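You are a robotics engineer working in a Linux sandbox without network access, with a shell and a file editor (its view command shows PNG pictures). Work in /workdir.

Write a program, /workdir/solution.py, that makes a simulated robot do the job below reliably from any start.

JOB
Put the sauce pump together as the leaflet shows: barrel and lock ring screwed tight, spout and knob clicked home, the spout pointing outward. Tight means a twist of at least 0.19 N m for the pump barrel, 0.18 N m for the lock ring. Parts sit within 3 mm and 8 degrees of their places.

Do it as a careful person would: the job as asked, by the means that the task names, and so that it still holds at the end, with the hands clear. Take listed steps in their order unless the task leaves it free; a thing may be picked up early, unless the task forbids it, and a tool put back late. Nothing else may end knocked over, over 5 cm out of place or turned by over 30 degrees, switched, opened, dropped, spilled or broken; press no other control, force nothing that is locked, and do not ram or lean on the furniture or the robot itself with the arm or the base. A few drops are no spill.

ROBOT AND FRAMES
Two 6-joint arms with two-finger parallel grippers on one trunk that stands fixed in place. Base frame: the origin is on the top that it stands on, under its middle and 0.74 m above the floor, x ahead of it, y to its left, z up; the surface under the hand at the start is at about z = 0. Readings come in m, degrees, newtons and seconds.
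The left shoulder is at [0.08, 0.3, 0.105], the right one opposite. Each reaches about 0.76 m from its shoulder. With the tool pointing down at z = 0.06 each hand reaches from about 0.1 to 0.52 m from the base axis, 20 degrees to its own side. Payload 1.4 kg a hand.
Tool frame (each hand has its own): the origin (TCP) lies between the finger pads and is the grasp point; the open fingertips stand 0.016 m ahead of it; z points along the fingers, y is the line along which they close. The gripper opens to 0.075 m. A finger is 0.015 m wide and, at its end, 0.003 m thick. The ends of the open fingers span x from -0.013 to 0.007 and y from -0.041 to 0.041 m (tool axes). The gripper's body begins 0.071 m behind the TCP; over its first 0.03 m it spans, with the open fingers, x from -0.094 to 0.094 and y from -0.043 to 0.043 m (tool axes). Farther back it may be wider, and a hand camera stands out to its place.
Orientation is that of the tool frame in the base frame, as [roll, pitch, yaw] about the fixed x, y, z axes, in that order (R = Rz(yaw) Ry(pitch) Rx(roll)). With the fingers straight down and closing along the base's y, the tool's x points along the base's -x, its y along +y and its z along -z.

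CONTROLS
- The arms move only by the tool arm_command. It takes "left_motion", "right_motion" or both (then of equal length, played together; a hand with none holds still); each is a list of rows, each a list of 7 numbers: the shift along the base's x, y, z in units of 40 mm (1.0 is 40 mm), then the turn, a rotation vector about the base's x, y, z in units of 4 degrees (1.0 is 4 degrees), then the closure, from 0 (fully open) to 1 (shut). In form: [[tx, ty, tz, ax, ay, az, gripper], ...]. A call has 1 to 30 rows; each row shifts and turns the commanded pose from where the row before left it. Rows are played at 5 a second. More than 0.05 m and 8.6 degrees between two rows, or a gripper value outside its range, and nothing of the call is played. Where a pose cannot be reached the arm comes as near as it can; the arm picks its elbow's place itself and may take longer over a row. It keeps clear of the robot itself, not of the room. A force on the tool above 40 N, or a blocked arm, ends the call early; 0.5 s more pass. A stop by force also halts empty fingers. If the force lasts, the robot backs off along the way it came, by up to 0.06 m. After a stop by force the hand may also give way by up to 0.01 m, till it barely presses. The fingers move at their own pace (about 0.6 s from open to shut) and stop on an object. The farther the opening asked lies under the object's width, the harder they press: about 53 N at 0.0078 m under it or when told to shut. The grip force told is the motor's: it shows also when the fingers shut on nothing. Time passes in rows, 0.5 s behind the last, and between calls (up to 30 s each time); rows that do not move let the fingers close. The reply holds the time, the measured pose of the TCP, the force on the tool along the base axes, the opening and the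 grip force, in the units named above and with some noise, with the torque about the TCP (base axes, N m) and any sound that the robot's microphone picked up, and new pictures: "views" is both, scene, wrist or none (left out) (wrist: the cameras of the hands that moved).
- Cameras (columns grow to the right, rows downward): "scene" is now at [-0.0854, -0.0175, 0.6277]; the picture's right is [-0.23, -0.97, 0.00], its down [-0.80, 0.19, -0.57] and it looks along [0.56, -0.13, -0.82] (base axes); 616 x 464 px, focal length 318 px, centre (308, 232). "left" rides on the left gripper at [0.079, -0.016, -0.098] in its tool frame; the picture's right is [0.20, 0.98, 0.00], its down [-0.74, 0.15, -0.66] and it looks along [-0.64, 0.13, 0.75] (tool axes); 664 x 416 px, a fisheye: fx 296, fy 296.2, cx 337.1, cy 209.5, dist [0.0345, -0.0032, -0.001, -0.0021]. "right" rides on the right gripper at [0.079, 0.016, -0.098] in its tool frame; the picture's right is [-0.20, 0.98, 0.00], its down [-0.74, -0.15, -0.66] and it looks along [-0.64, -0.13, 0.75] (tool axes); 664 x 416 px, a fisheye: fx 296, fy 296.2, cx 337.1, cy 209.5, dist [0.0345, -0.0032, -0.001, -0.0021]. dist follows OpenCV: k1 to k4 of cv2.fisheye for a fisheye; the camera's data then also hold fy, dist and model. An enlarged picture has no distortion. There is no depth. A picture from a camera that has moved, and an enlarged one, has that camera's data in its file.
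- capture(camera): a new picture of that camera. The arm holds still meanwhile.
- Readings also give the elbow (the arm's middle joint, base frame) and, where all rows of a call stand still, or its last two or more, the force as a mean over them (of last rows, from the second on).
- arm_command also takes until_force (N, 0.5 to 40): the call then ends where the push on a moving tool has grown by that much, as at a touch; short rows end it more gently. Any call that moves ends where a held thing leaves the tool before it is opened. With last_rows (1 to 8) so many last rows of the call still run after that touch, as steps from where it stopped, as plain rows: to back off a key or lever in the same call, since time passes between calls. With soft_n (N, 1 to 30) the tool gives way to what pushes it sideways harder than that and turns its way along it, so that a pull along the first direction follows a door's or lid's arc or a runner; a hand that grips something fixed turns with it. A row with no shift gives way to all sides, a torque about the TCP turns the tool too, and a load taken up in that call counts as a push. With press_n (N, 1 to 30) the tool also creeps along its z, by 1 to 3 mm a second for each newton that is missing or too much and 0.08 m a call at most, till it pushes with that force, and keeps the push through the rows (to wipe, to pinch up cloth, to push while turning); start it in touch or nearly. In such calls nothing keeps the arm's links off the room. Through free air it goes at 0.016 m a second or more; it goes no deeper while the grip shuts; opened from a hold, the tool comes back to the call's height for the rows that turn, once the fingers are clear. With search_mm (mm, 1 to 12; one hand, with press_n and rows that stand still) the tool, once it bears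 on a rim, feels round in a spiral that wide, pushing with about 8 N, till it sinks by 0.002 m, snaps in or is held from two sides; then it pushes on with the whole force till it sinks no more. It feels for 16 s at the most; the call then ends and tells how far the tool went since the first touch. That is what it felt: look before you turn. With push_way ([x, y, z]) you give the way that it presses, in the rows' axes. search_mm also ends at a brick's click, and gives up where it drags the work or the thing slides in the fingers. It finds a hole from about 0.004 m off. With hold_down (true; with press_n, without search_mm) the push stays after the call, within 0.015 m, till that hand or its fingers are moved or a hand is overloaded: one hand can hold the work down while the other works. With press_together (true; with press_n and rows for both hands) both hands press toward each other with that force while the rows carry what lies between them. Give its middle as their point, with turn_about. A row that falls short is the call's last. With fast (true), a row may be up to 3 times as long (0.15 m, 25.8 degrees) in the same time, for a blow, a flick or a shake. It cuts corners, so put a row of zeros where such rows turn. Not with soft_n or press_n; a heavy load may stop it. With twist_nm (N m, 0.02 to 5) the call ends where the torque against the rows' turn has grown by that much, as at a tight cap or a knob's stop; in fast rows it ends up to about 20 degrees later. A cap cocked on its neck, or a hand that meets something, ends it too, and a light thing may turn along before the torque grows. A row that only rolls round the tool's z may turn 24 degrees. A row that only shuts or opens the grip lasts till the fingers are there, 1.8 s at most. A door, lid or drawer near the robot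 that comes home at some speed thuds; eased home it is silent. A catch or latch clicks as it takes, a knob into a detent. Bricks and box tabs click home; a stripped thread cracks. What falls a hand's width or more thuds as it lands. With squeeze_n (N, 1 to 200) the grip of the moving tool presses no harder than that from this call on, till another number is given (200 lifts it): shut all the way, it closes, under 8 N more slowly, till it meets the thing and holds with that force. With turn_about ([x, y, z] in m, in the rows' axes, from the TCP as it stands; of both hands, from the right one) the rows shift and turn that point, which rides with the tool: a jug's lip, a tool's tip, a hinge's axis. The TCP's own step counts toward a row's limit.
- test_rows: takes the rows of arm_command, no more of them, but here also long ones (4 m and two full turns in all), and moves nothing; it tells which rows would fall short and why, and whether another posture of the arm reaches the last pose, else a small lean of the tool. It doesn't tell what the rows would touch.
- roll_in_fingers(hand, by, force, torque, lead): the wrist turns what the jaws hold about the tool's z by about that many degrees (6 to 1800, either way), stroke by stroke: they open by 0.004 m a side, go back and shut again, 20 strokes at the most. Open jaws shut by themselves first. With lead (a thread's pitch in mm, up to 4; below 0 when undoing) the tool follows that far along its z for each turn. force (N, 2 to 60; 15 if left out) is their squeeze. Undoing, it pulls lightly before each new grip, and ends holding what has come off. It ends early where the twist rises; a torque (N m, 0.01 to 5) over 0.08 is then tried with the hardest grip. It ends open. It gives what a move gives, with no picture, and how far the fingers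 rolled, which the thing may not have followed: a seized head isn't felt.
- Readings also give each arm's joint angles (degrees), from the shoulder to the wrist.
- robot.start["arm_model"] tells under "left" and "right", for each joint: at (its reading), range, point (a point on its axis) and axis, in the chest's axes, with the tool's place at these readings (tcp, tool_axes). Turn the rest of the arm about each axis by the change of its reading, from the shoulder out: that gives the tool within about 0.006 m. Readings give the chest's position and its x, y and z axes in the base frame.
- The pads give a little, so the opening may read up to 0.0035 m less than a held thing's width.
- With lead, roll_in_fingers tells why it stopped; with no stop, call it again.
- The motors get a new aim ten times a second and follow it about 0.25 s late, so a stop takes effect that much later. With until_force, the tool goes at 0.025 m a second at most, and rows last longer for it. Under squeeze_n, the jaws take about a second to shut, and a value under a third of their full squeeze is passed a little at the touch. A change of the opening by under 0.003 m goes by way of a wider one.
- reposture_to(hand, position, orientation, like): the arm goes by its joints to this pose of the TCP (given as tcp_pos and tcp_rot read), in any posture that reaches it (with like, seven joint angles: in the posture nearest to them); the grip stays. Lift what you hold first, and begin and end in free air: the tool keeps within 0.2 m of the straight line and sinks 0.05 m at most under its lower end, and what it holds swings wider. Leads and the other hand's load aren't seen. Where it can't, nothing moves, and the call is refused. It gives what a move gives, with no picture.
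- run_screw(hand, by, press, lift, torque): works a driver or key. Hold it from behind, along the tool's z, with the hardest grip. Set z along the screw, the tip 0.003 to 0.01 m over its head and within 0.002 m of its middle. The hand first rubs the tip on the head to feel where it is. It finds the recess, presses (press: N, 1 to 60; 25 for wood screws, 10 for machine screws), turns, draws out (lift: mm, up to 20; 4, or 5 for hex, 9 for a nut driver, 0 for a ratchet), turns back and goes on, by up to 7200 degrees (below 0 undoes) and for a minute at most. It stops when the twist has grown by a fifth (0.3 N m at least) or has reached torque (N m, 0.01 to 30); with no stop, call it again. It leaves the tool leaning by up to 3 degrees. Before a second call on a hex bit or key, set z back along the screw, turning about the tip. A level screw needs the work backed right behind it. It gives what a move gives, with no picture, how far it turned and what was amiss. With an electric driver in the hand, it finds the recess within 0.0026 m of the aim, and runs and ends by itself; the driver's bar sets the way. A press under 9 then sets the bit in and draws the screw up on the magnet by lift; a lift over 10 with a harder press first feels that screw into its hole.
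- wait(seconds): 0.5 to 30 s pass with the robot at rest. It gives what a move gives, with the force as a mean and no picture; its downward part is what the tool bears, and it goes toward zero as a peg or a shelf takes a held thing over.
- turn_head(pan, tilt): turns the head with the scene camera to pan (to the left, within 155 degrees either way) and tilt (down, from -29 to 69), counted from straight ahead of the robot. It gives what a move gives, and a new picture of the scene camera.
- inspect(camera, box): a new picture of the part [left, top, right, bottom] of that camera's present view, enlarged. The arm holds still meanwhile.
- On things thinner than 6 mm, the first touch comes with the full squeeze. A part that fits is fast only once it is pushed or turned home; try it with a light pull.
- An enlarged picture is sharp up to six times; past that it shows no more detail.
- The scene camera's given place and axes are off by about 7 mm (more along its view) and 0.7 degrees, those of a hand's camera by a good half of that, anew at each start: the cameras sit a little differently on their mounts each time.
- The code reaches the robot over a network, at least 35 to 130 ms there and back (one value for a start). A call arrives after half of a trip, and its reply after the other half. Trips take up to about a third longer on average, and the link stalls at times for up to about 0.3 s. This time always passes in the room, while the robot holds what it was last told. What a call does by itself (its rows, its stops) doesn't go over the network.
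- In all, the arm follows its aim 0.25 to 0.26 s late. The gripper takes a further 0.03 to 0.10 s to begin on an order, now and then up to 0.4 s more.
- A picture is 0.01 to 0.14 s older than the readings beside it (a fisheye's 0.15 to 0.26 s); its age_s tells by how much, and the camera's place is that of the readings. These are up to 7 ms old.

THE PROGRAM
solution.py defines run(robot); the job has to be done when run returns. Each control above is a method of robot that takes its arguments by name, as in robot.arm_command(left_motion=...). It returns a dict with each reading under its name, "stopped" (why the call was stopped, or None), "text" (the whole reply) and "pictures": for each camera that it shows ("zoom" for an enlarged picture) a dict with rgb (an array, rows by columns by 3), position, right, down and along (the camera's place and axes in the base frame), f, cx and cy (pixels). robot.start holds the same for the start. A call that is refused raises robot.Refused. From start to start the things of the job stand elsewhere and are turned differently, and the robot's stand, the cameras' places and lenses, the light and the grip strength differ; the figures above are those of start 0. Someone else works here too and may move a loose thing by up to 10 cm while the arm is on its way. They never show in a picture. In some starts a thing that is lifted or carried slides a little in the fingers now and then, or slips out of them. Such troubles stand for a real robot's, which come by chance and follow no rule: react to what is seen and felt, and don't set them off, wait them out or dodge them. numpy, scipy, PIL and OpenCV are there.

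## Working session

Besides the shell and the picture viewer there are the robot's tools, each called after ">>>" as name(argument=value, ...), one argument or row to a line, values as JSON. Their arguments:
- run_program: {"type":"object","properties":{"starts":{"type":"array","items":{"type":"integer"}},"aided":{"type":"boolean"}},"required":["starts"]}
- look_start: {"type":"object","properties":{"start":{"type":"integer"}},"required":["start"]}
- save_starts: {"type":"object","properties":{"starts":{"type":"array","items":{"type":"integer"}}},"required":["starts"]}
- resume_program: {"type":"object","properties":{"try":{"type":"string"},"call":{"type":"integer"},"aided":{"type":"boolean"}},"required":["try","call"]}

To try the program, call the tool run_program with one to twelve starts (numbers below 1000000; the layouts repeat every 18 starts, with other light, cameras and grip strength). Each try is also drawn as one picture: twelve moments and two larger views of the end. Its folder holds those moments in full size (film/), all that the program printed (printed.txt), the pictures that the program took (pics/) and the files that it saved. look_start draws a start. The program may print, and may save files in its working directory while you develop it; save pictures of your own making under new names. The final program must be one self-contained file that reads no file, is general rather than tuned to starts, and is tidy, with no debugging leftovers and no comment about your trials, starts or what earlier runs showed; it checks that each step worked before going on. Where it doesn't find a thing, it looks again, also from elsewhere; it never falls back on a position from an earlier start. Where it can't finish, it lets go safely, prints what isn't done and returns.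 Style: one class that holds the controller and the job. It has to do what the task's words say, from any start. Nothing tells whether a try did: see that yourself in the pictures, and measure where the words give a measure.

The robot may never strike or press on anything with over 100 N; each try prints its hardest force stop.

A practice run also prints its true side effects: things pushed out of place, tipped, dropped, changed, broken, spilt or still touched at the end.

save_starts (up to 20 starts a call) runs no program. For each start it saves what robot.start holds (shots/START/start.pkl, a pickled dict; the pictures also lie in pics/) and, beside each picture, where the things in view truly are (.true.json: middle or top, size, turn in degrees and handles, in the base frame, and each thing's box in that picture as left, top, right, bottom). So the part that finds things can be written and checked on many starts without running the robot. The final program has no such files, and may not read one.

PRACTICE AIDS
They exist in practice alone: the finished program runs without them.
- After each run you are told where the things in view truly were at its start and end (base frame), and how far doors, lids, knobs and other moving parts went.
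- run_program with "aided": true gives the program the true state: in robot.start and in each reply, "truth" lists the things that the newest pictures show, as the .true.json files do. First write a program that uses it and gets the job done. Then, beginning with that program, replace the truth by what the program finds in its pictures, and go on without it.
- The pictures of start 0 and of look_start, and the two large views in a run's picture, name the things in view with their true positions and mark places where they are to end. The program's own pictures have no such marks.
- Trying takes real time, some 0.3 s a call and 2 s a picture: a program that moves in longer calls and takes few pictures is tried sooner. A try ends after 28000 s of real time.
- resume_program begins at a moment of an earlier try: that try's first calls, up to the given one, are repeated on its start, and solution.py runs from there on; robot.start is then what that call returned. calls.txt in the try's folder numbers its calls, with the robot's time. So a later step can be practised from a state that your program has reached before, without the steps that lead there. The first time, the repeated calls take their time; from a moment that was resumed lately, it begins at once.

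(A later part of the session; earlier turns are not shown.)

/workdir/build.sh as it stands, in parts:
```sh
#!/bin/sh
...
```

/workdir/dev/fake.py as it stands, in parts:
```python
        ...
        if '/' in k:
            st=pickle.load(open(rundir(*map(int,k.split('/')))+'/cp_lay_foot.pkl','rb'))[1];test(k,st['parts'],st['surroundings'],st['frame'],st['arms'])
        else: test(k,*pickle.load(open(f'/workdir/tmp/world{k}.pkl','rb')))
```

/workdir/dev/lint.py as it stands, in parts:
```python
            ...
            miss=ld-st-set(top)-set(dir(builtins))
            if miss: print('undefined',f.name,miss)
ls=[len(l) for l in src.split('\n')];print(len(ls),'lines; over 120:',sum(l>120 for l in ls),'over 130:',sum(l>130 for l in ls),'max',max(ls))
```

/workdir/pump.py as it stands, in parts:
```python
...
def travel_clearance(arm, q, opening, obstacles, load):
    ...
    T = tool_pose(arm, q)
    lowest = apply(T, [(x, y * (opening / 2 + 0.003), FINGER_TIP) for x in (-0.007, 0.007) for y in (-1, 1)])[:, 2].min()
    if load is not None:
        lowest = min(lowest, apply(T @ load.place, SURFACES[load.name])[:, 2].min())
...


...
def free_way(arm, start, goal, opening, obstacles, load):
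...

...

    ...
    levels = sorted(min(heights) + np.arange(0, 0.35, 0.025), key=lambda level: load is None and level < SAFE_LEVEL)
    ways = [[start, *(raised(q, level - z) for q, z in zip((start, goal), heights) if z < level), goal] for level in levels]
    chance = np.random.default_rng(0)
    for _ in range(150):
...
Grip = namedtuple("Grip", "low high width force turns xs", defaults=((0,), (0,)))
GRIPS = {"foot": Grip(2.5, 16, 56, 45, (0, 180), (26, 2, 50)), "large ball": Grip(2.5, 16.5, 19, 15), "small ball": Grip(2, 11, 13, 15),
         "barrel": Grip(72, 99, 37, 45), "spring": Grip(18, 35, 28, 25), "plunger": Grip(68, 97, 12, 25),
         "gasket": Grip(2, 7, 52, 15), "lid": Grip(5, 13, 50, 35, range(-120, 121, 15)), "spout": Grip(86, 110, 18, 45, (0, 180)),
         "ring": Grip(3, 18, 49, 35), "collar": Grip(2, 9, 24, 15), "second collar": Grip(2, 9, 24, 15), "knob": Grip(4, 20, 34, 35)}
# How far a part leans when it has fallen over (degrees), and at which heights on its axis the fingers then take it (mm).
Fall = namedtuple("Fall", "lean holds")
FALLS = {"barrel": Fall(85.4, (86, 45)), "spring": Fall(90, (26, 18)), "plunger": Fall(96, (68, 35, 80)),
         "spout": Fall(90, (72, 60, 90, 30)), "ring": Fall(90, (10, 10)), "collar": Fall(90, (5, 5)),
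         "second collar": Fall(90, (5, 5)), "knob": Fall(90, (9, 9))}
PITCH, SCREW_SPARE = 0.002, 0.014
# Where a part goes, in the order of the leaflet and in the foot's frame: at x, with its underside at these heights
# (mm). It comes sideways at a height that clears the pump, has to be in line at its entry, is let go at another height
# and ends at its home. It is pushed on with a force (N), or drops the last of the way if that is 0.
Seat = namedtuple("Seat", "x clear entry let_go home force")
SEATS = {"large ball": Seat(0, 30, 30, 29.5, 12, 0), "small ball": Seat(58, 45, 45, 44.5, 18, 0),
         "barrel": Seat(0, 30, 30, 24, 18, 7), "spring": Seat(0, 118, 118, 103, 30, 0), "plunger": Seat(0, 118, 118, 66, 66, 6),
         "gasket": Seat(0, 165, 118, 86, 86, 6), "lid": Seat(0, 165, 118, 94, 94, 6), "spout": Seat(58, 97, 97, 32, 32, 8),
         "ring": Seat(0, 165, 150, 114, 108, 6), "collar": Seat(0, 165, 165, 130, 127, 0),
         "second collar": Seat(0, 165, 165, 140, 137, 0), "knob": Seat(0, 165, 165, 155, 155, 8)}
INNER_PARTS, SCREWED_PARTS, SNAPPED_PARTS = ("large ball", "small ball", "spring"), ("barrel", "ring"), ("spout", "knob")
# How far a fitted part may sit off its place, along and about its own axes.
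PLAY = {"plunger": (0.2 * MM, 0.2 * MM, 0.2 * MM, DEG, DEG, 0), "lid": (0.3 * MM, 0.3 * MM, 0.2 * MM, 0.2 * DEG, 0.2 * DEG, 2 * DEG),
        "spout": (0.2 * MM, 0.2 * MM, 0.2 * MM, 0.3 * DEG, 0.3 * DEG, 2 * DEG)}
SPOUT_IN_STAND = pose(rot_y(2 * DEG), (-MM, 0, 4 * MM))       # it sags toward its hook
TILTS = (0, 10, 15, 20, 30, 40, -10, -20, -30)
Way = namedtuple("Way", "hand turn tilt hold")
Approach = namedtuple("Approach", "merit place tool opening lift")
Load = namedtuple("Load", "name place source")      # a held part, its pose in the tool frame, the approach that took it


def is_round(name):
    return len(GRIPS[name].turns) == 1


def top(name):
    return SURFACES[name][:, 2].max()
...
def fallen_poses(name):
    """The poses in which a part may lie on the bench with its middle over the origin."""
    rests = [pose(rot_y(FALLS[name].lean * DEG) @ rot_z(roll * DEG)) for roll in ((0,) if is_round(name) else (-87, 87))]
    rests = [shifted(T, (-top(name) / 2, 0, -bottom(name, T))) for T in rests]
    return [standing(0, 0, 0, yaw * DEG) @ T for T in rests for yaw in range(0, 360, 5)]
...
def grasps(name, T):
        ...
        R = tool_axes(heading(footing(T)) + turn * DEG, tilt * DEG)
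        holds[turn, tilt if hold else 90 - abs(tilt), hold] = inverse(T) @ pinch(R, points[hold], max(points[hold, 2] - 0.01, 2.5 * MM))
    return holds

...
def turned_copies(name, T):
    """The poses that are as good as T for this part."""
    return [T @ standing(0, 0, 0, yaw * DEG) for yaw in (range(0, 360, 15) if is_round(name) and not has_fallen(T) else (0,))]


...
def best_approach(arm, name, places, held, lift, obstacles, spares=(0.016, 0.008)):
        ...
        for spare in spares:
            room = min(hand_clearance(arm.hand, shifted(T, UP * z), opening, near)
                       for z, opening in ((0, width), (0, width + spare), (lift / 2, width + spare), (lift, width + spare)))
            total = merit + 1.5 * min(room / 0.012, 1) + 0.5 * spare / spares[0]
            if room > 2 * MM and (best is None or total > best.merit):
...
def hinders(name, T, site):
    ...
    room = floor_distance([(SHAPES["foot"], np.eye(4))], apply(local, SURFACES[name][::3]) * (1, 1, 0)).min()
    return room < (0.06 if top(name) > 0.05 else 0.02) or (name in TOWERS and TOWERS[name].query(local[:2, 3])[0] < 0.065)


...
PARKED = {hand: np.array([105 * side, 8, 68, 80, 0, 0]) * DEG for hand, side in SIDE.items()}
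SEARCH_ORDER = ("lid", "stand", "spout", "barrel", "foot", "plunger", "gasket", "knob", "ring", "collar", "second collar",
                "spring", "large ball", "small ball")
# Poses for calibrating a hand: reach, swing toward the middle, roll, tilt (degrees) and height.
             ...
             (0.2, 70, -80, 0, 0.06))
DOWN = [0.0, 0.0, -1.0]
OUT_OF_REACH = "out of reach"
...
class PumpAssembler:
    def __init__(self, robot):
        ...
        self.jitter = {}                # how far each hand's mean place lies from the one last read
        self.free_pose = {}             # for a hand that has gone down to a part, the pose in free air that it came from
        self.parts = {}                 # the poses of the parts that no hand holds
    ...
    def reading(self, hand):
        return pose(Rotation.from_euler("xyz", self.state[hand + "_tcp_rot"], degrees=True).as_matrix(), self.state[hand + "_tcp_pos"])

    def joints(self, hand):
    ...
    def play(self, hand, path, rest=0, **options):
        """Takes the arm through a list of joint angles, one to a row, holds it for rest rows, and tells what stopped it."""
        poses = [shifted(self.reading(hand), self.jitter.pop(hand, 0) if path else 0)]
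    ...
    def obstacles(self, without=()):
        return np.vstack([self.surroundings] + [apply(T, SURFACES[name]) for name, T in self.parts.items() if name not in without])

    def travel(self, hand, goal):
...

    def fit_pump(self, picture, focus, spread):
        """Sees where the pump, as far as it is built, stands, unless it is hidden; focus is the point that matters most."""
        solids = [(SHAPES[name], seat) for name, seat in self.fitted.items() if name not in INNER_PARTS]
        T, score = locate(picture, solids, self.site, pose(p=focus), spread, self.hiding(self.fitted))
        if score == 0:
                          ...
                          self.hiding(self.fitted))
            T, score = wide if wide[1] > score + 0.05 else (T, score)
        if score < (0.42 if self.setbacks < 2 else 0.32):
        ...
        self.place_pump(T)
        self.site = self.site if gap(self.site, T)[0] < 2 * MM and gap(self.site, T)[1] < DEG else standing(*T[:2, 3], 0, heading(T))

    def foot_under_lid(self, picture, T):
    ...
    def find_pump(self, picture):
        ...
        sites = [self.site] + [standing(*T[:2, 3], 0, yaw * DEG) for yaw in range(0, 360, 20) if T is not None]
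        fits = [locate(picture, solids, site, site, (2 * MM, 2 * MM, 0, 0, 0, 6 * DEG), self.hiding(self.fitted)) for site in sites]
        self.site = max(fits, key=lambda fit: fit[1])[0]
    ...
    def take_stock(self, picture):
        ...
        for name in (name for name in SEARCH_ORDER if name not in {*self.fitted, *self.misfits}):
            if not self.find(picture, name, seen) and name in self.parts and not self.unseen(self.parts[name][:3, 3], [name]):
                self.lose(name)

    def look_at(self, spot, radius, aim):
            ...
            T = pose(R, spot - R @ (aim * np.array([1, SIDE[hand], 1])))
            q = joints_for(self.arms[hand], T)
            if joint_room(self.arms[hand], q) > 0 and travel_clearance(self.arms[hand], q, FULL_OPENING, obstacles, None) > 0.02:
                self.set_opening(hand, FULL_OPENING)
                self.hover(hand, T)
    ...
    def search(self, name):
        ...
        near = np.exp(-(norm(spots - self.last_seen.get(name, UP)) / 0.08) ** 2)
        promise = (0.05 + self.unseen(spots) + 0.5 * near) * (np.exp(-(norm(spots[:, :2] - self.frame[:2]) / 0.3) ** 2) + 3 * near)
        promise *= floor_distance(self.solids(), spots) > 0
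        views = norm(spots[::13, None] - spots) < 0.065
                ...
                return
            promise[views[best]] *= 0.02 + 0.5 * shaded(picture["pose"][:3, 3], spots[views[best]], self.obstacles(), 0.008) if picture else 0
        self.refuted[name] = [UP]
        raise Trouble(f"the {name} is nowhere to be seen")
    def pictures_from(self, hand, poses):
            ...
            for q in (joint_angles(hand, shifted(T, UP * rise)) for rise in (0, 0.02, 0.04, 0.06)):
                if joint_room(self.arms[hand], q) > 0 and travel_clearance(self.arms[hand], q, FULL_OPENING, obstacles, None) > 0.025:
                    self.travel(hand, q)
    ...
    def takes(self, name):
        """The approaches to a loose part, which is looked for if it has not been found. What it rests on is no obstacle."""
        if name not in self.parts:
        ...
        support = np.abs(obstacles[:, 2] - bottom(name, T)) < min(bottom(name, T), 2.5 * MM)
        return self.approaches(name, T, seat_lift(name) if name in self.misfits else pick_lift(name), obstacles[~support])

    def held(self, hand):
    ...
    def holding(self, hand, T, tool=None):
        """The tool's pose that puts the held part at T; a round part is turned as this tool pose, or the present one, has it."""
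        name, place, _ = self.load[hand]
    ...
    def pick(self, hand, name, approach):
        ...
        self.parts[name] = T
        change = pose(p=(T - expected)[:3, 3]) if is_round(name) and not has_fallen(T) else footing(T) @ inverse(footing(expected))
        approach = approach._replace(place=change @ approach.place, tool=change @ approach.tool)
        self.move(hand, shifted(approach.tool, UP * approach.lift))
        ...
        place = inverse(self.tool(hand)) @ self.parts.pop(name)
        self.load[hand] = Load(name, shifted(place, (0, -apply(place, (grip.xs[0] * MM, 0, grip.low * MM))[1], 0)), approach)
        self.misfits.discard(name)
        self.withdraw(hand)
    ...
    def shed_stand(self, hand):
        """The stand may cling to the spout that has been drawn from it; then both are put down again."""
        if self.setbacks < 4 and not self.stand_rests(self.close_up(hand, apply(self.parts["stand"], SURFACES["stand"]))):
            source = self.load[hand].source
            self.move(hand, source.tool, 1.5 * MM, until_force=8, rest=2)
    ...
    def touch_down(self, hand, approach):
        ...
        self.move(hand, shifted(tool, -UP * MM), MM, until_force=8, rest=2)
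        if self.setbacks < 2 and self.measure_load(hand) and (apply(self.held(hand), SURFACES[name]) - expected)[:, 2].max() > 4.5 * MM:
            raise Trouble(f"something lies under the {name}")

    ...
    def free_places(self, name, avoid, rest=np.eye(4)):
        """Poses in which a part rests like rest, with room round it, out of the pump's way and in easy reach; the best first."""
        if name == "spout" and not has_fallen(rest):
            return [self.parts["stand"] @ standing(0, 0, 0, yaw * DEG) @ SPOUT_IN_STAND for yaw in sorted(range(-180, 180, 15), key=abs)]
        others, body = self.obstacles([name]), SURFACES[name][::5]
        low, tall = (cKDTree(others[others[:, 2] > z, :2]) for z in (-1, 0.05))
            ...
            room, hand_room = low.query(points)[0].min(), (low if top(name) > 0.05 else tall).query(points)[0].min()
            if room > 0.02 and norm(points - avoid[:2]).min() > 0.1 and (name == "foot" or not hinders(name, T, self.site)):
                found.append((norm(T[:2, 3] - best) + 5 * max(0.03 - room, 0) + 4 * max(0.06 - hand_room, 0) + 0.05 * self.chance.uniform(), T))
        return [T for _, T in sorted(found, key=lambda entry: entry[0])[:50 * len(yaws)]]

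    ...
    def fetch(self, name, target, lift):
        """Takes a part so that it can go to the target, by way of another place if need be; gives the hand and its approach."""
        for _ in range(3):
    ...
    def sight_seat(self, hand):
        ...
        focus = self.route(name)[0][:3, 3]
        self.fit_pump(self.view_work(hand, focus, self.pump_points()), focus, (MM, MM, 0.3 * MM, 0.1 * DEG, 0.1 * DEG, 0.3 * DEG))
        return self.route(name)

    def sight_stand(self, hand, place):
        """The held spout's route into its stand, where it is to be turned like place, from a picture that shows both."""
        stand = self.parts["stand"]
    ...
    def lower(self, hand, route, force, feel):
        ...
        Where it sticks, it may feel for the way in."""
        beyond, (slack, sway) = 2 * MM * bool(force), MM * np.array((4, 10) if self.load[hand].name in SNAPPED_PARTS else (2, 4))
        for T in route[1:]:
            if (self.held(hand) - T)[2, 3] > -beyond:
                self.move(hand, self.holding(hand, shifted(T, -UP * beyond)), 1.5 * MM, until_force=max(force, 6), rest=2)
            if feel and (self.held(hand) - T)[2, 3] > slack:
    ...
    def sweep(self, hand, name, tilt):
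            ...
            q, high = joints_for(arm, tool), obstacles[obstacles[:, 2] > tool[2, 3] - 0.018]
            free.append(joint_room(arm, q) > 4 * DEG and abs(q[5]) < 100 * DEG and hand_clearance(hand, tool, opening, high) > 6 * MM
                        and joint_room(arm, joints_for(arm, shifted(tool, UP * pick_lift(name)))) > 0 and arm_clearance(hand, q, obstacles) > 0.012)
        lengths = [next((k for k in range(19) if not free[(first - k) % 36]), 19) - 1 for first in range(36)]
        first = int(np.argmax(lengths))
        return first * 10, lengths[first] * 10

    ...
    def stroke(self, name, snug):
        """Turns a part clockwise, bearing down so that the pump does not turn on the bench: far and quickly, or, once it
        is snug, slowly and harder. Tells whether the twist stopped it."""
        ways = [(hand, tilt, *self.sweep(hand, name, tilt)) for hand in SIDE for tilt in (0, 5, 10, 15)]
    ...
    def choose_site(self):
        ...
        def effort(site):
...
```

```bash
cd /workdir && cat > tmp/e2.py <<'E'
import sys; sys.path.insert(0,'dev'); from ed import *
# planning
sub(P,'''    lowest = apply(T, [(x, y * (opening / 2 + 0.003), FINGER_TIP) for x in (-0.007, 0.007) for y in (-1, 1)])[:, 2].min()
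''','''    tips = [(x, y * (opening / 2 + 0.003), FINGER_TIP) for x in (-0.007, 0.007) for y in (-1, 1)]
    lowest = apply(T, tips)[:, 2].min()
''')
sub(P,'''if z < level), goal] for level in levels]''','''if z < level), goal]
            for level in levels]''')
between(P,'GRIPS = {','Fall = namedtuple','''GRIPS = {
    "foot": Grip(2.5, 16, 56, 45, (0, 180), (26, 2, 50)),
    "large ball": Grip(2.5, 16.5, 19, 15),
    "small ball": Grip(2, 11, 13, 15),
    "barrel": Grip(72, 99, 37, 45),
    "spring": Grip(18, 35, 28, 25),
    "plunger": Grip(68, 97, 12, 25),
    "gasket": Grip(2, 7, 52, 15),
    "lid": Grip(5, 13, 50, 35, range(-120, 121, 15)),
    "spout": Grip(86, 110, 18, 45, (0, 180)),
    "ring": Grip(3, 18, 49, 35),
    "collar": Grip(2, 9, 24, 15),
    "second collar": Grip(2, 9, 24, 15),
    "knob": Grip(4, 20, 34, 35),
}
# How far a fallen part leans (degrees), and at which heights on its axis the fingers then take it (mm).
''')
between(P,'SEATS = {','SPOUT_IN_STAND =','''SEATS = {
    "large ball": Seat(0, 30, 30, 29.5, 12, 0),
    "small ball": Seat(58, 45, 45, 44.5, 18, 0),
    "barrel": Seat(0, 30, 30, 24, 18, 7),
    "spring": Seat(0, 118, 118, 103, 30, 0),
    "plunger": Seat(0, 118, 118, 66, 66, 6),
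    "gasket": Seat(0, 165, 118, 86, 86, 6),
    "lid": Seat(0, 165, 118, 94, 94, 6),
    "spout": Seat(58, 97, 97, 32, 32, 8),
    "ring": Seat(0, 165, 150, 114, 108, 6),
    "collar": Seat(0, 165, 165, 130, 127, 0),
    "second collar": Seat(0, 165, 165, 140, 137, 0),
    "knob": Seat(0, 165, 165, 155, 155, 8),
}
INNER_PARTS = ("large ball", "small ball", "spring")
SCREWED_PARTS, SNAPPED_PARTS = ("barrel", "ring"), ("spout", "knob")
# How far a fitted part may sit off its place, along and about its own axes.
PLAY = {"plunger": (0.2 * MM, 0.2 * MM, 0.2 * MM, DEG, DEG, 0),
        "lid": (0.3 * MM, 0.3 * MM, 0.2 * MM, 0.2 * DEG, 0.2 * DEG, 2 * DEG),
        "spout": (0.2 * MM, 0.2 * MM, 0.2 * MM, 0.3 * DEG, 0.3 * DEG, 2 * DEG)}
''')
sub(P,'''    rests = [pose(rot_y(FALLS[name].lean * DEG) @ rot_z(roll * DEG)) for roll in ((0,) if is_round(name) else (-87, 87))]
''','''    rolls = (0,) if is_round(name) else (-87, 87)
    rests = [pose(rot_y(FALLS[name].lean * DEG) @ rot_z(roll * DEG)) for roll in rolls]
''')
sub(P,'''        holds[turn, tilt if hold else 90 - abs(tilt), hold] = inverse(T) @ pinch(R, points[hold], max(points[hold, 2] - 0.01, 2.5 * MM))
''','''        tool = pinch(R, points[hold], max(points[hold, 2] - 0.01, 2.5 * MM))
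        holds[turn, tilt if hold else 90 - abs(tilt), hold] = inverse(T) @ tool
''')
sub(P,'''    return [T @ standing(0, 0, 0, yaw * DEG) for yaw in (range(0, 360, 15) if is_round(name) and not has_fallen(T) else (0,))]
''','''    yaws = range(0, 360, 15) if is_round(name) and not has_fallen(T) else (0,)
    return [T @ standing(0, 0, 0, yaw * DEG) for yaw in yaws]
''')
sub(P,'''            room = min(hand_clearance(arm.hand, shifted(T, UP * z), opening, near)
                       for z, opening in ((0, width), (0, width + spare), (lift / 2, width + spare), (lift, width + spare)))
''','''            stages = [(0, width)] + [(z, width + spare) for z in (0, lift / 2, lift)]
            room = min(hand_clearance(arm.hand, shifted(T, UP * z), opening, near) for z, opening in stages)
''')
sub(P,'''    return room < (0.06 if top(name) > 0.05 else 0.02) or (name in TOWERS and TOWERS[name].query(local[:2, 3])[0] < 0.065)
''','''    overshadowed = name in TOWERS and TOWERS[name].query(local[:2, 3])[0] < 0.065
    return overshadowed or room < (0.06 if top(name) > 0.05 else 0.02)
''')
# controller
sub(C,'''"collar", "second collar",
                "spring",''','''"collar",
                "second collar", "spring",''')
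sub(C,'# for a hand that has gone down to a part, the pose in free air that it came from','# the pose in free air from which a hand has gone down to a part')
sub(C,'''        return pose(Rotation.from_euler("xyz", self.state[hand + "_tcp_rot"], degrees=True).as_matrix(), self.state[hand + "_tcp_pos"])
''','''        axes = Rotation.from_euler("xyz", self.state[hand + "_tcp_rot"], degrees=True)
        return pose(axes.as_matrix(), self.state[hand + "_tcp_pos"])
''')
sub(C,'Takes the arm through a list of joint angles, one to a row, holds it for rest rows, and tells what stopped it.','Takes the arm through joint angles, one set to a row, holds it for rest rows, and tells what stopped it.')
sub(C,'''        return np.vstack([self.surroundings] + [apply(T, SURFACES[name]) for name, T in self.parts.items() if name not in without])
''','''        parts = [apply(T, SURFACES[name]) for name, T in self.parts.items() if name not in without]
        return np.vstack([self.surroundings, *parts])

    def has_room(self, hand, q, obstacles, margin):
        """Whether the arm can stand at these joint angles with its fingers open."""
        arm = self.arms[hand]
        return joint_room(arm, q) > 0 and travel_clearance(arm, q, FULL_OPENING, obstacles, None) > margin
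''')
sub(C,'joint_room(self.arms[hand], q) > 0 and travel_clearance(self.arms[hand], q, FULL_OPENING, obstacles, None) > 0.025:','self.has_room(hand, q, obstacles, 0.025):')
sub(C,'''            q = joints_for(self.arms[hand], T)
            if joint_room(self.arms[hand], q) > 0 and travel_clearance(self.arms[hand], q, FULL_OPENING, obstacles, None) > 0.02:
''','''            if self.has_room(hand, joints_for(self.arms[hand], T), obstacles, 0.02):
''')
between(C,'''    def fit_pump(self''','''            T, score = wide if''','''    def locate_pump(self, picture, T, pivot, spread):
        """The foot's pose near T, judged by all that is built on it, and its score."""
        solids = [(SHAPES[name], seat) for name, seat in self.fitted.items() if name not in INNER_PARTS]
        return locate(picture, solids, T, pivot, spread, self.hiding(self.fitted))

    def fit_pump(self, picture, focus, spread):
        """Sees where the pump stands, unless it is hidden; focus is the point that matters most."""
        T, score = self.locate_pump(picture, self.site, pose(p=focus), spread)
        if score == 0:
            return
        for turn in (0, -15, 15) if score < 0.55 else ():
            turned = self.site @ standing(0, 0, 0, turn * DEG)
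            wide = self.locate_pump(picture, turned, pose(p=focus), (5 * MM, 5 * MM, 0, 0, 0, 6 * DEG))
''')
sub(C,'''        self.site = self.site if gap(self.site, T)[0] < 2 * MM and gap(self.site, T)[1] < DEG else standing(*T[:2, 3], 0, heading(T))
''','''        if gap(self.site, T)[0] >= 2 * MM or gap(self.site, T)[1] >= DEG:
            self.site = standing(*T[:2, 3], 0, heading(T))
''')
sub(C,'''        solids = [(SHAPES[name], seat) for name, seat in self.fitted.items() if name not in INNER_PARTS]
        sites =''','''        sites =''')
sub(C,'locate(picture, solids, site, site, (2 * MM, 2 * MM, 0, 0, 0, 6 * DEG), self.hiding(self.fitted)) for site','self.locate_pump(picture, site, site, (2 * MM, 2 * MM, 0, 0, 0, 6 * DEG)) for site')
sub(C,'''            if not self.find(picture, name, seen) and name in self.parts and not self.unseen(self.parts[name][:3, 3], [name]):
''','''            missing = not self.find(picture, name, seen) and name in self.parts
            if missing and not self.unseen(self.parts[name][:3, 3], [name]):
''')
sub(C,'''        promise = (0.05 + self.unseen(spots) + 0.5 * near) * (np.exp(-(norm(spots[:, :2] - self.frame[:2]) / 0.3) ** 2) + 3 * near)
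''','''        central = np.exp(-(norm(spots[:, :2] - self.frame[:2]) / 0.3) ** 2)
        promise = (0.05 + self.unseen(spots) + 0.5 * near) * (central + 3 * near)
''')
sub(C,'''            promise[views[best]] *= 0.02 + 0.5 * shaded(picture["pose"][:3, 3], spots[views[best]], self.obstacles(), 0.008) if picture else 0
''','''            if picture:
                hidden = shaded(picture["pose"][:3, 3], spots[views[best]], self.obstacles(), 0.008)
                promise[views[best]] *= 0.02 + 0.5 * hidden
            else:
                promise[views[best]] = 0
''')
# handling
sub(H,'The approaches to a loose part, which is looked for if it has not been found. What it rests on is no obstacle.','The approaches to a loose part, which is looked for if need be. What it rests on is no obstacle.')
sub(H,'''        return self.approaches(name, T, seat_lift(name) if name in self.misfits else pick_lift(name), obstacles[~support])
''','''        lift = seat_lift(name) if name in self.misfits else pick_lift(name)
        return self.approaches(name, T, lift, obstacles[~support])
''')
sub(H,'''"""The tool's pose that puts the held part at T; a round part is turned as this tool pose, or the present one, has it."""''','''"""The tool's pose that puts the held part at T. A round part is turned as this tool pose, or else the present
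        one, has it."""''')
sub(H,'''        change = pose(p=(T - expected)[:3, 3]) if is_round(name) and not has_fallen(T) else footing(T) @ inverse(footing(expected))
''','''        any_turn = is_round(name) and not has_fallen(T)
        change = pose(p=(T - expected)[:3, 3]) if any_turn else footing(T) @ inverse(footing(expected))
''')
sub(H,'''        self.load[hand] = Load(name, shifted(place, (0, -apply(place, (grip.xs[0] * MM, 0, grip.low * MM))[1], 0)), approach)
''','''        off_middle = apply(place, (grip.xs[0] * MM, 0, grip.low * MM))[1]
        self.load[hand] = Load(name, shifted(place, (0, -off_middle, 0)), approach)
''')
sub(H,'''        if self.setbacks < 4 and not self.stand_rests(self.close_up(hand, apply(self.parts["stand"], SURFACES["stand"]))):
''','''        points = apply(self.parts["stand"], SURFACES["stand"])
        if self.setbacks < 4 and not self.stand_rests(self.close_up(hand, points)):
''')
sub(H,'''        if self.setbacks < 2 and self.measure_load(hand) and (apply(self.held(hand), SURFACES[name]) - expected)[:, 2].max() > 4.5 * MM:
''','''        seen = self.setbacks < 2 and self.measure_load(hand)
        if seen and (apply(self.held(hand), SURFACES[name]) - expected)[:, 2].max() > 4.5 * MM:
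''')
sub(H,'''Poses in which a part rests like rest, with room round it, out of the pump's way and in easy reach; the best first.''','''Roomy places out of the pump's way and in easy reach, where a part may rest like rest; the best first.''')
sub(H,'''            return [self.parts["stand"] @ standing(0, 0, 0, yaw * DEG) @ SPOUT_IN_STAND for yaw in sorted(range(-180, 180, 15), key=abs)]
''','''            yaws = sorted(range(-180, 180, 15), key=abs)
            return [self.parts["stand"] @ standing(0, 0, 0, yaw * DEG) @ SPOUT_IN_STAND for yaw in yaws]
''')
sub(H,'''            if room > 0.02 and norm(points - avoid[:2]).min() > 0.1 and (name == "foot" or not hinders(name, T, self.site)):
                found.append((norm(T[:2, 3] - best) + 5 * max(0.03 - room, 0) + 4 * max(0.06 - hand_room, 0) + 0.05 * self.chance.uniform(), T))
''','''            free = room > 0.02 and norm(points - avoid[:2]).min() > 0.1
            if free and (name == "foot" or not hinders(name, T, self.site)):
                cramped = 5 * max(0.03 - room, 0) + 4 * max(0.06 - hand_room, 0)
                found.append((norm(T[:2, 3] - best) + cramped + 0.05 * self.chance.uniform(), T))
''')
sub(H,'Takes a part so that it can go to the target, by way of another place if need be; gives the hand and its approach.','''Takes a part so that it can go to the target, by way of another place if need be. Gives the hand and its
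        approach to the target.''')
# fitting
sub(F,'''        self.fit_pump(self.view_work(hand, focus, self.pump_points()), focus, (MM, MM, 0.3 * MM, 0.1 * DEG, 0.1 * DEG, 0.3 * DEG))
''','''        self.fit_pump(self.view_work(hand, focus, self.pump_points()), focus, PUMP_DOUBT)
''')
sub(J,'(MM, MM, 0.3 * MM, 0.1 * DEG, 0.1 * DEG, 0.3 * DEG))','PUMP_DOUBT)')
sub(C,'''DOWN = [0.0''','''PUMP_DOUBT = (MM, MM, 0.3 * MM, 0.1 * DEG, 0.1 * DEG, 0.3 * DEG)       # between the scene camera and a hand's
DOWN = [0.0''')
sub(F,'''The held spout's route into its stand, where it is to be turned like place, from a picture that shows both.''','''The held spout's route into its stand, turned like place, from a picture that shows both.''')
sub(F,'''        beyond, (slack, sway) = 2 * MM * bool(force), MM * np.array((4, 10) if self.load[hand].name in SNAPPED_PARTS else (2, 4))
''','''        slack, sway = MM * np.array((4, 10) if self.load[hand].name in SNAPPED_PARTS else (2, 4))
        beyond, limit = 2 * MM * bool(force), max(force, 6)
''')
sub(F,'until_force=max(force, 6)','until_force=limit',2)
sub(F,'''            free.append(joint_room(arm, q) > 4 * DEG and abs(q[5]) < 100 * DEG and hand_clearance(hand, tool, opening, high) > 6 * MM
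                        and joint_room(arm, joints_for(arm, shifted(tool, UP * pick_lift(name)))) > 0 and arm_clearance(hand, q, obstacles) > 0.012)
''','''            free.append(joint_room(arm, q) > 4 * DEG and abs(q[5]) < 100 * DEG
                        and joint_room(arm, joints_for(arm, shifted(tool, UP * pick_lift(name)))) > 0
                        and hand_clearance(hand, tool, opening, high) > 6 * MM
                        and arm_clearance(hand, q, obstacles) > 0.012)
''')
sub(F,'''far and quickly, or, once it
        is snug,''','''far and quickly, or,
        once it is snug,''')
# job
sub(J,'''            blockers = [name for name, T in self.parts.items() if name not in ("foot", *self.fitted) and hinders(name, T, site)]
''','''            blockers = [name for name, T in self.parts.items()
                        if name not in ("foot", *self.fitted) and hinders(name, T, site)]
''')
sub(J,'''            if best_way(takes, self.approaches("spout", site @ in_line("spout", SEATS["spout"].let_go), seat_lift("spout"), obstacles)):
''','''            seat = site @ in_line("spout", SEATS["spout"].let_go)
            if best_way(takes, self.approaches("spout", seat, seat_lift("spout"), obstacles)):
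''')
sub(J,'''spread) for height in range(seat.home, seat.clear + 1, 8)]''','''spread)
                for height in range(seat.home, seat.clear + 1, 8)]''')
sub(J,'''            if score > (0.35 if name in SCREWED_PARTS else 0.52) and shift < 2.5 * MM and (lean(T) if is_round(name) else turn) < 6 * DEG:
''','''            in_place = shift < 2.5 * MM and (lean(T) if is_round(name) else turn) < 6 * DEG
            if in_place and score > (0.35 if name in SCREWED_PARTS else 0.52):
''')
sub(J,'''        steps = [("finding the parts", self.survey)] + [(f"calibrating the {hand} arm", self.calibrate, hand) for hand in SIDE]
''','''        steps = [("finding the parts", self.survey)]
        steps += [(f"calibrating the {hand} arm", self.calibrate, hand) for hand in SIDE]
''')
E
python3 tmp/e2.py && ./build.sh && python3 dev/lint.py | head; awk 'length>120{print NR": "$0}' pump.py; python3 -m pyflakes pump.py 2>&1 | head -5; cat dev/fake.py | head -50; cat dev/full.py; cat dev/rig.py | head -120
```

```text
unused ['__init__']
twice []
2286 lines; over 120: 0 over 130: 0 max 120
python3.13: No module named pyflakes
"""offline planning test: kinematic stand-in for the robot"""
import sys,time,pickle;sys.path[:0]=['/workdir','/workdir/dev']
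from pump import *
np.set_printoptions(precision=2,suppress=True,linewidth=220)
class R: start={'stopped':None};Refused=KeyError
class Fake(PumpAssembler):
    def __init__(s,W,walls,fr):
        PumpAssembler.__init__(s,R);s.q={h:PARKED[h].copy() for h in SIDE};s.parts=dict(W);s.frame=fr;s.log=[];s.rows=0
        s.surroundings=np.vstack([FIXTURE_POINTS,walls,next_kit(fr)]);s.name=None
    def reading(s,h): return link_frames(h,s.q[h])[-1]
    def width(s,h): return s.opening[h] or GRIPS[s.name].width*MM
    def play(s,h,path,rest=0,**o):
        s.rows+=len(path)
        for q in path:
            if joint_room(s.arms[h],q)<-.3*DEG: s.log.append(f'!limit {s.name} {q/DEG}');break
        if path: s.q[h]=path[-1]
        s.state={'stopped':'twist' if 'twist_nm' in o and s.fitted[s.name][2,3]<SEATS[s.name].home*MM+.3*MM else None}
    def measure(s,h,n,T): return T
    def measure_load(s,*a): return True
    def view_work(s,*a): pass
    def fit(s,p,n,T,*a): return T,1
    def fit_pump(s,*a): pass
    def fit_pump(s,*a): s.place_pump(s.site)
    def see_pump(s):
        for h in SIDE: s.park(h)
        s.place_pump(s.site)
    def close_up(s,h,*a): return h
    def sits_right(s,n): s.see_pump();return True
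    def search(s,n):
        s.parts[n]=standing(.45,.25);s.log.append('search '+n)
    def pick(s,h,n,a):
        s.name=n;s.log.append(f'{n[:8]}:{h[0]}{180-lean(a.tool)/DEG:.0f}/{a.merit:.1f}');PumpAssembler.pick(s,h,n,a)
    def hover_load(s,h,a):
        s.log[-1]+=f'>{a.merit:.1f}';PumpAssembler.hover_load(s,h,a)
    def set_down(s,h,a):
        PumpAssembler.set_down(s,h,a);s.log[-1]+=f' ASIDE{a.place[:2,3]}t{180-lean(a.tool)/DEG:.0f}/{a.merit:.1f}'
    def sweep(s,h,n,t):
        r=PumpAssembler.sweep(s,h,n,t);s.best=max(s.best,r[1]);return r
    def screw(s,n):
        s.name=n;s.best=0;PumpAssembler.screw(s,n);s.log.append(f'screw{s.best}')
def test(k,W,walls,fr,arms=None):
    j=Fake(W,walls,fr);t=time.process_time()
    if arms: j.arms=arms;j.surroundings=walls
    try:
        j.lay_foot();j.log.append(f'SITE{j.site[:2,3]}{heading(j.site)/DEG:.0f}')
        for n in SEATS: j.install(n)
    except Trouble as e: j.log.append(f'TROUBLE {e}')
    print(k,f'cpu{time.process_time()-t:.0f} rows{j.rows}',' | '.join(j.log),flush=True)
if __name__=='__main__':
    from harness import rundir
import sys; sys.path.insert(0,'/workdir/dev')
from rig import *
def run(robot): guarded(Rig(robot))
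"""dev only: logging, checkpoints and resuming"""
import sys,os,time,glob,pickle,traceback
sys.path[:0]=['/workdir','/workdir/dev']
import pump
from pump import *
from harness import Logged,rundir
np.set_printoptions(precision=2,suppress=True,linewidth=220)
P=PumpAssembler
TEST_TIGHT=False
def overlay(p,shape,T,size=360,label=''):
    eye=p['pose'][:3,3];u=project(p,apply(T,outline(shape,apply(inverse(T),eye))[0]))
    h,w=p['rgb'].shape[:2];v=u.clip(0,[w,h]);c=(v.max(0)+v.min(0))/2;k=max(np.ptp(v,axis=0).max()*0.7,20)
    a=size/2/k;M=np.array([[a,0,size/2-(c[0]-.5)*a-.5],[0,a,size/2-(c[1]-.5)*a-.5]])
    im=cv2.warpAffine(p['rgb'],M,(size,size),flags=cv2.INTER_CUBIC).clip(0,255).astype(np.uint8)
    for v in (u-c)*a+size/2-.5: cv2.circle(im,tuple(int(x*16) for x in np.clip(v,-99,999)),14,(0,255,255),-1,cv2.LINE_AA,4)
    cv2.putText(im,label,(3,14),0,.45,(255,255,0),1,cv2.LINE_AA)
    return im
class Rig(P):
    def __init__(s,robot,resume=None):
        s.robot=Logged(robot);P.__init__(s,s.robot);s.out=open('log.txt','w');s.skip=0;s.step=0;s.notes=[];s.quiet=False;s.poses={}
        if resume:
            d=rundir(resume[0],resume[2] if len(resume)>2 else '*')
            n,state,lens=pickle.load(open(f'{d}/cp_{resume[1]}.pkl','rb'))
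            s.__dict__.update(state);s.first_picture=pickle.load(open(f'{d}/first.pkl','rb')) if os.path.exists(f'{d}/first.pkl') else None
            if s.first_picture: s.first_picture['rgb']=s.first_picture['rgb'].astype(np.float32)
            s.robot.n=n;s.skip,s.step=s.step,0
            drift=max(norm(np.array(robot.start[h+'_tcp_pos'])-s.state[h+'_tcp_pos']) for h in SIDE)
            s.state=robot.start;s.robot.start=dict(robot.start,pictures=lens);print('resumed at',n,'drift',drift)
    def say(s,*a): print(f'[{s.robot.n}]',*a,file=s.out,flush=True)
    def checkpoint(s,name):
        st={k:v for k,v in s.__dict__.items() if k not in('robot','out','poses','seen','first_picture')};st['state']={k:v for k,v in s.state.items() if k!='pictures'}
        if s.first_picture and not os.path.exists('first.pkl'): pickle.dump({k:v.astype(np.uint8) if k=='rgb' else v for k,v in s.first_picture.items() if k!='maps'},open('first.pkl','wb'))
        lens={c:dict(p,rgb=np.zeros(np.shape(p['rgb'])[:2],bool)) for c,p in s.robot.start['pictures'].items()}
        pickle.dump((s.robot.n,st,lens),open(f'cp_{name}.pkl','wb'));s.say(f'## checkpoint {name} clock {s.state["clock"]} cpu {time.process_time():.0f}')
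    def persist(s,step,*a):
        if s.step>=s.skip:
            s.checkpoint('_'.join([step.__name__,*a]).replace('install_','').replace(' ','_'))
            def logged(*a):
                try: step(*a)
                except Trouble as t:
                    s.say('TROUBLE',t,[f.name for f in traceback.extract_tb(t.__traceback__)][1:]);raise
                except Exception: s.say('CRASH');traceback.print_exc(file=sys.stdout);traceback.print_exc(file=s.out);raise
            ok=P.persist(s,logged,*a)
        else: ok=True
        s.step+=1;return ok
    def call(s,name,**k):
        r=P.call(s,name,**k)
        if r.get('pictures') and 'truth' in r: s.seen=r['truth']
        if r.get('stopped') or r.get('heard') or 'search_mm' in k:
            s.say('   !',{a:b for a,b in k.items() if 'motion' not in a},[l[:150] for l in r['text'].split('\n') if not l.startswith(('left_','right_','clock','chest','head','truth'))])
        return r
    def picture(s,camera,box=None):
        p=P.picture(s,camera,box);p['n']=s.robot.n
        s.poses[s.robot.n]=dict(pose=p['pose'],parts=dict(s.parts),fitted=dict(s.fitted),site=s.site,load=dict(s.load),tools={h:s.tool(h) for h in SIDE},widths={h:s.width(h) for h in SIDE})
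        return p
    def show(s,h,label=''):
        st=s.state;s.say(label,f'p {s.tool(h)[:3,3]*1e3} F {st.get(h+"_mean force",st[h+"_force"])} M {st[h+"_moment"]} w {st[h+"_width"]*1e3:.1f}')
    def report(s,picture,name,T,U,sc):
        s.say(f'  fit {name} {sc:.2f} at {U[:3,3]*1e3} d {(U-T)[:3,3]*1e3} w {rotation_vector(U[:3,:3]@T[:3,:3].T)/DEG}')
        cv2.imwrite(f'fit_{s.robot.n:04d}_{name.replace(" ","_")}.jpg',overlay(picture,SHAPES[name],U,label=f'{s.robot.n} {name} {sc:.2f}')[...,::-1])
    def fit(s,picture,name,T,spread,pivot=None):
        U,sc=P.fit(s,picture,name,T,spread,pivot)
        if not s.quiet: s.report(picture,name,T,U,sc)
        return U,sc
    def fit_widely(s,picture,name,T,*a):
        s.quiet=True;U,sc=P.fit_widely(s,picture,name,T,*a);s.quiet=False;s.report(picture,name,T,U,sc);return U,sc
    def fit_spout(s,picture,T):
        s.quiet=True;U,sc=P.fit_spout(s,picture,T);s.quiet=False;s.report(picture,'spout',T,U,sc);return U,sc
    def fit_pump(s,picture,focus,spread):
        real=pump.locate
        def spy(picture,solids,T,*a):
            U,sc=real(picture,solids,T,*a)
            s.say(f'  pump {sc:.2f} at {U[:3,3]*1e3} {heading(U)/DEG:.1f} d {(apply(U@inverse(T),focus)-focus)*1e3} w {rotation_vector(U[:3,:3]@T[:3,:3].T)/DEG}')
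            im=picture['rgb'].clip(0,255).astype(np.uint8)[...,::-1].copy()
            dots=[(seen_outline(picture,solids,U,s.hiding(s.fitted))[0],(255,255,0))]+[(seen_outline(picture,SHAPES[l.name],s.held(h),s.hiding([l.name]))[0],(0,255,0)) for h,l in s.load.items() if l]
            for pts,c in dots:
                for v in project(picture,pts)-.5: cv2.circle(im,tuple(int(x*16) for x in v),14,c,-1,cv2.LINE_AA,4)
            cv2.putText(im,f'{s.robot.n} {sc:.2f}',(3,18),0,.6,(0,255,255),1,cv2.LINE_AA);cv2.imwrite(f'pump_{s.robot.n:04d}.jpg',im)
            return U,sc
        pump.locate=spy
        try: return P.fit_pump(s,picture,focus,spread)
        finally: pump.locate=real
    def find(s,picture,name,spots):
        real=pump.find_resting
        def spy(*a):
            t=time.process_time();T,sc=real(*a);s.say(f'  find {name}{" fallen" if len(a)>4 else ""} {sc:.2f}','' if T is None else f'{T[:2,3]*1e3} {heading(footing(T))/DEG:.0f} {time.process_time()-t:.1f}s')
            if len(a)>4 and T is not None: cv2.imwrite(f'fallen_{s.robot.n:04d}_{name.replace(" ","_")}.jpg',overlay(picture,SHAPES[name],T,label=f'{s.robot.n} {name} {sc:.2f}')[...,::-1])
            return T,sc
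        pump.find_resting=spy
        try: return P.find(s,picture,name,spots)
        finally: pump.find_resting=real
    def pick(s,h,n,a):
        s.say(f'PICK {n} {h} tilt {180-lean(a.tool)/DEG:.0f} merit {a.merit:.1f} at {a.place[:2,3]*1e3}');P.pick(s,h,n,a)
    def hover_load(s,h,a):
        s.say(f'BRING merit {a.merit:.1f} to {a.place[:3,3]*1e3} q {joints_for(s.arms[h],a.tool)/DEG}');P.hover_load(s,h,a)
    def set_down(s,h,a):
        s.say(f'SETDOWN merit {a.merit:.1f} to {a.place[:3,3]*1e3} tilt {180-lean(a.tool)/DEG:.0f} q {joints_for(s.arms[h],a.tool)/DEG}');P.set_down(s,h,a)
    def lower(s,h,route,force,feel):
        n=s.load[h].name;s.say(f'  aligned {(s.held(h)-route[0])[:3,3]*1e3} lean {lean(s.held(h))/DEG:.1f}');ok=P.lower(s,h,route,force,feel)
        s.show(h,f'LOWER {n} {ok} {(s.held(h)-route[-1])[:3,3]*1e3} {s.sounds}');return ok
    def turn(s,h,axis,angle,step,**o):
        t=P.turn(s,h,axis,angle,step,**o)
        if o: s.show(h,f'STROKE {h} {t/DEG:.0f} of {angle/DEG:.0f} tilt {180-lean(s.tool(h))/DEG:.0f}')
        return t
    def rel(s,n):
        t={x['name']:x for x in getattr(s,'seen',[])};k={'ring':'lock ring','barrel':'pump barrel'}[n]
        return f"rel {(t[k]['yaw']-t['valve foot']['yaw'])%360} foot {t['valve foot']['yaw']}" if k in t and 'valve foot' in t else '?'
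    def regrip(s,h,n,turn,tilt):
        P.regrip(s,h,n,turn,tilt);s.say(f'  REGRIP height {s.fitted[n][2,3]*1e3:.1f} {s.rel(n)}');s.last=(h,turn,tilt)
    def screw(s,n):
        P.screw(s,n)
        if not TEST_TIGHT: return
        h,turn,tilt=s.last;s.regrip(h,n,turn,tilt);axis=s.parts[n][:3,3]
        s.play(h,[],rest=4,press_n=30,push_way=DOWN);s.turn(h,axis,-45*DEG,2*DEG,press_n=30,push_way=DOWN,twist_nm=0.52)
        s.set_opening(h,GRIPS[n].width*MM+SCREW_SPARE);s.withdraw(h);s.view_work(h,axis,s.pump_points());s.say('  AFTER',s.rel(n));s.fitted[n]=in_line(n,SEATS[n].home)
    def insert(s,n):
        if n in INNER_PARTS and TEST_TIGHT: s.look_at(s.at_seat(n,SEATS[n].entry)[:3,3],0.03,(0.06,-0.016,0.04))
        P.insert(s,n)
    def look_at(s,spot,radius,aim):
        p=P.look_at(s,spot,radius,aim);s.say(f'  LOOK {spot*1e3} {radius}',None if p is None else f'from {(p["pose"][:3,3]-spot)*1e3}');return p
```

```bash
cd /workdir && sed -n 50,70p dev/fake.py; cat > tmp/t10.py <<'E'
import sys,pickle,importlib.util,builtins,dis,types,glob,numpy as np
def load(p,n):
    s=importlib.util.spec_from_file_location(n,p);m=importlib.util.module_from_spec(s);s.loader.exec_module(m);return m
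A,B=load('old/pump_046pre.py','a'),load('pump.py','b')
def walk(c):
    yield c
    for k in c.co_consts:
        if isinstance(k,types.CodeType): yield from walk(k)
code=compile(open('pump.py').read(),'p','exec')
print('undefined',{i.argval for c in walk(code) for i in dis.get_instructions(c) if i.opname=='LOAD_GLOBAL' and not hasattr(B,i.argval) and not hasattr(builtins,i.argval)})
for k in ('GRIPS','SEATS','PLAY','INNER_PARTS','SCREWED_PARTS','SNAPPED_PARTS','SEARCH_ORDER'):
    assert repr(getattr(A,k))==repr(getattr(B,k)),k
assert all(np.array_equal(A.SURFACES[n],B.SURFACES[n]) for n in A.SURFACES)
sys.path.insert(0,'/workdir'); sys.modules['pump']=B
d='runs/045_start407'
pic=pickle.load(open(d+'/first.pkl','rb'));pic['rgb']=pic['rgb'].astype(np.float32)
n,st,lens=pickle.load(open(d+'/cp_lay_foot.pkl','rb'))
out=[]
for M in (A,B):
    p=dict(pic);r=[]
    for name in ('lid','barrel','spring','large ball','small ball','knob'):
        solids=[(M.SHAPES[k],T) for k,T in st['parts'].items() if k!=name]
        T,s=M.find_resting(p,M.SHAPES[name],st['spots'],solids);r+=[s,*(np.zeros(16) if T is None else T.ravel())]
    q,sp=M.changes(p,None,st['spots']);r.append(len(sp));r.append(M.on_plates(solids,sp).sum())
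    T,s=M.find_resting(q,M.SHAPES['plunger'],sp[::5],solids,M.fallen_poses('plunger'));r.append(s)
    r.append(M.leaflet_walls(p,st['frame']).sum());r.append(M.next_kit(st['frame']).sum())
    r.append(M.coils_show(p,st['parts']['spring'],lambda x:M.distance_to([],x)))
    r.append(sum(T.sum()*(1+k[1]) for k,T in M.grasps('barrel',M.fallen_poses('barrel')[3]).items()))
    r.append(M.finger_distance(np.random.default_rng(0).normal(size=(99,3))*.03,.03).sum())
    out.append(np.array(r,float))
print('max diff',np.nanmax(np.abs(out[0]-out[1])),len(out[0]))
E
python3 tmp/t10.py 2>&1 | tail -8
```

```text
    from harness import rundir
    for k in sys.argv[1:]:
        if '/' in k:
            st=pickle.load(open(rundir(*map(int,k.split('/')))+'/cp_lay_foot.pkl','rb'))[1];test(k,st['parts'],st['surroundings'],st['frame'],st['arms'])
        else: test(k,*pickle.load(open(f'/workdir/tmp/world{k}.pkl','rb')))
undefined set()
max diff 0.0 110
```

```bash
cd /workdir && (timeout 500 python3 dev/fake.py 43/306 43/311 2>&1 | cut -c1-700 | head -10)
```

```text
43/306 cpu36 rows3124 foot:r0/3.0 ASIDE[0.18 0.06]t0/2.7 | foot:r0/2.6 ASIDE[0.18 0.02]t0/2.8 | SITE[0.18 0.02]90 | large ba:r0/3.0>1.8 | small ba:r0/2.9>1.6 | barrel:l10/3.0>3.0 | screw180 | spring:r15/2.8>2.6 | plunger:l20/3.0>2.9 | gasket:l15/3.0>1.6 | lid:l20/2.5>1.1 | spout:r18/2.8>2.4 | ring:r20/2.9>2.5 | screw180 | collar:r20/3.0>2.1 | second c:r15/3.0>1.8 | knob:r20/3.0>2.8
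43/311 cpu28 rows3064 search small ball | collar:r0/3.0 ASIDE[ 0.24 -0.12]t0/3.0 | foot:l0/2.6 ASIDE[0.22 0.  ]t0/2.9 | SITE[0.22 0.  ]90 | large ba:l0/2.9>1.8 | small ba:l0/3.0>1.9 | barrel:l10/3.0>3.0 | screw180 | spring:l15/3.0>2.5 | plunger:l20/3.0>2.8 | gasket:r15/2.7>1.4 | lid:l20/2.5>1.1 | spout:r28/2.8>2.8 | ring:l20/3.0>2.4 | screw180 | collar:r20/2.8>2.1 | second c:l20/3.0>2.1 | knob:r20/2.9>2.7
```

```bash
cd /workdir && cp pump.py solution.py && cp pump.py old/solution_046.py && cp -r src old/src_046 && md5sum solution.py && grep -nE "import|open\(|print\(|truth" solution.py | head -30
```

```text
56560b06db0979031c09e092939faca2  solution.py
7:from collections import namedtuple
8:from itertools import product
10:import cv2
11:import numpy as np
12:from scipy.ndimage import binary_closing, label, maximum, median_filter
13:from scipy.optimize import least_squares
14:from scipy.spatial import cKDTree
15:from scipy.spatial.transform import Rotation
16:from scipy.stats import siegelslopes
2270:                print(f"Trouble: {trouble}.")
2281:        print(f"Not done: {', '.join(undone)}." if undone else "The pump is put together.")
```

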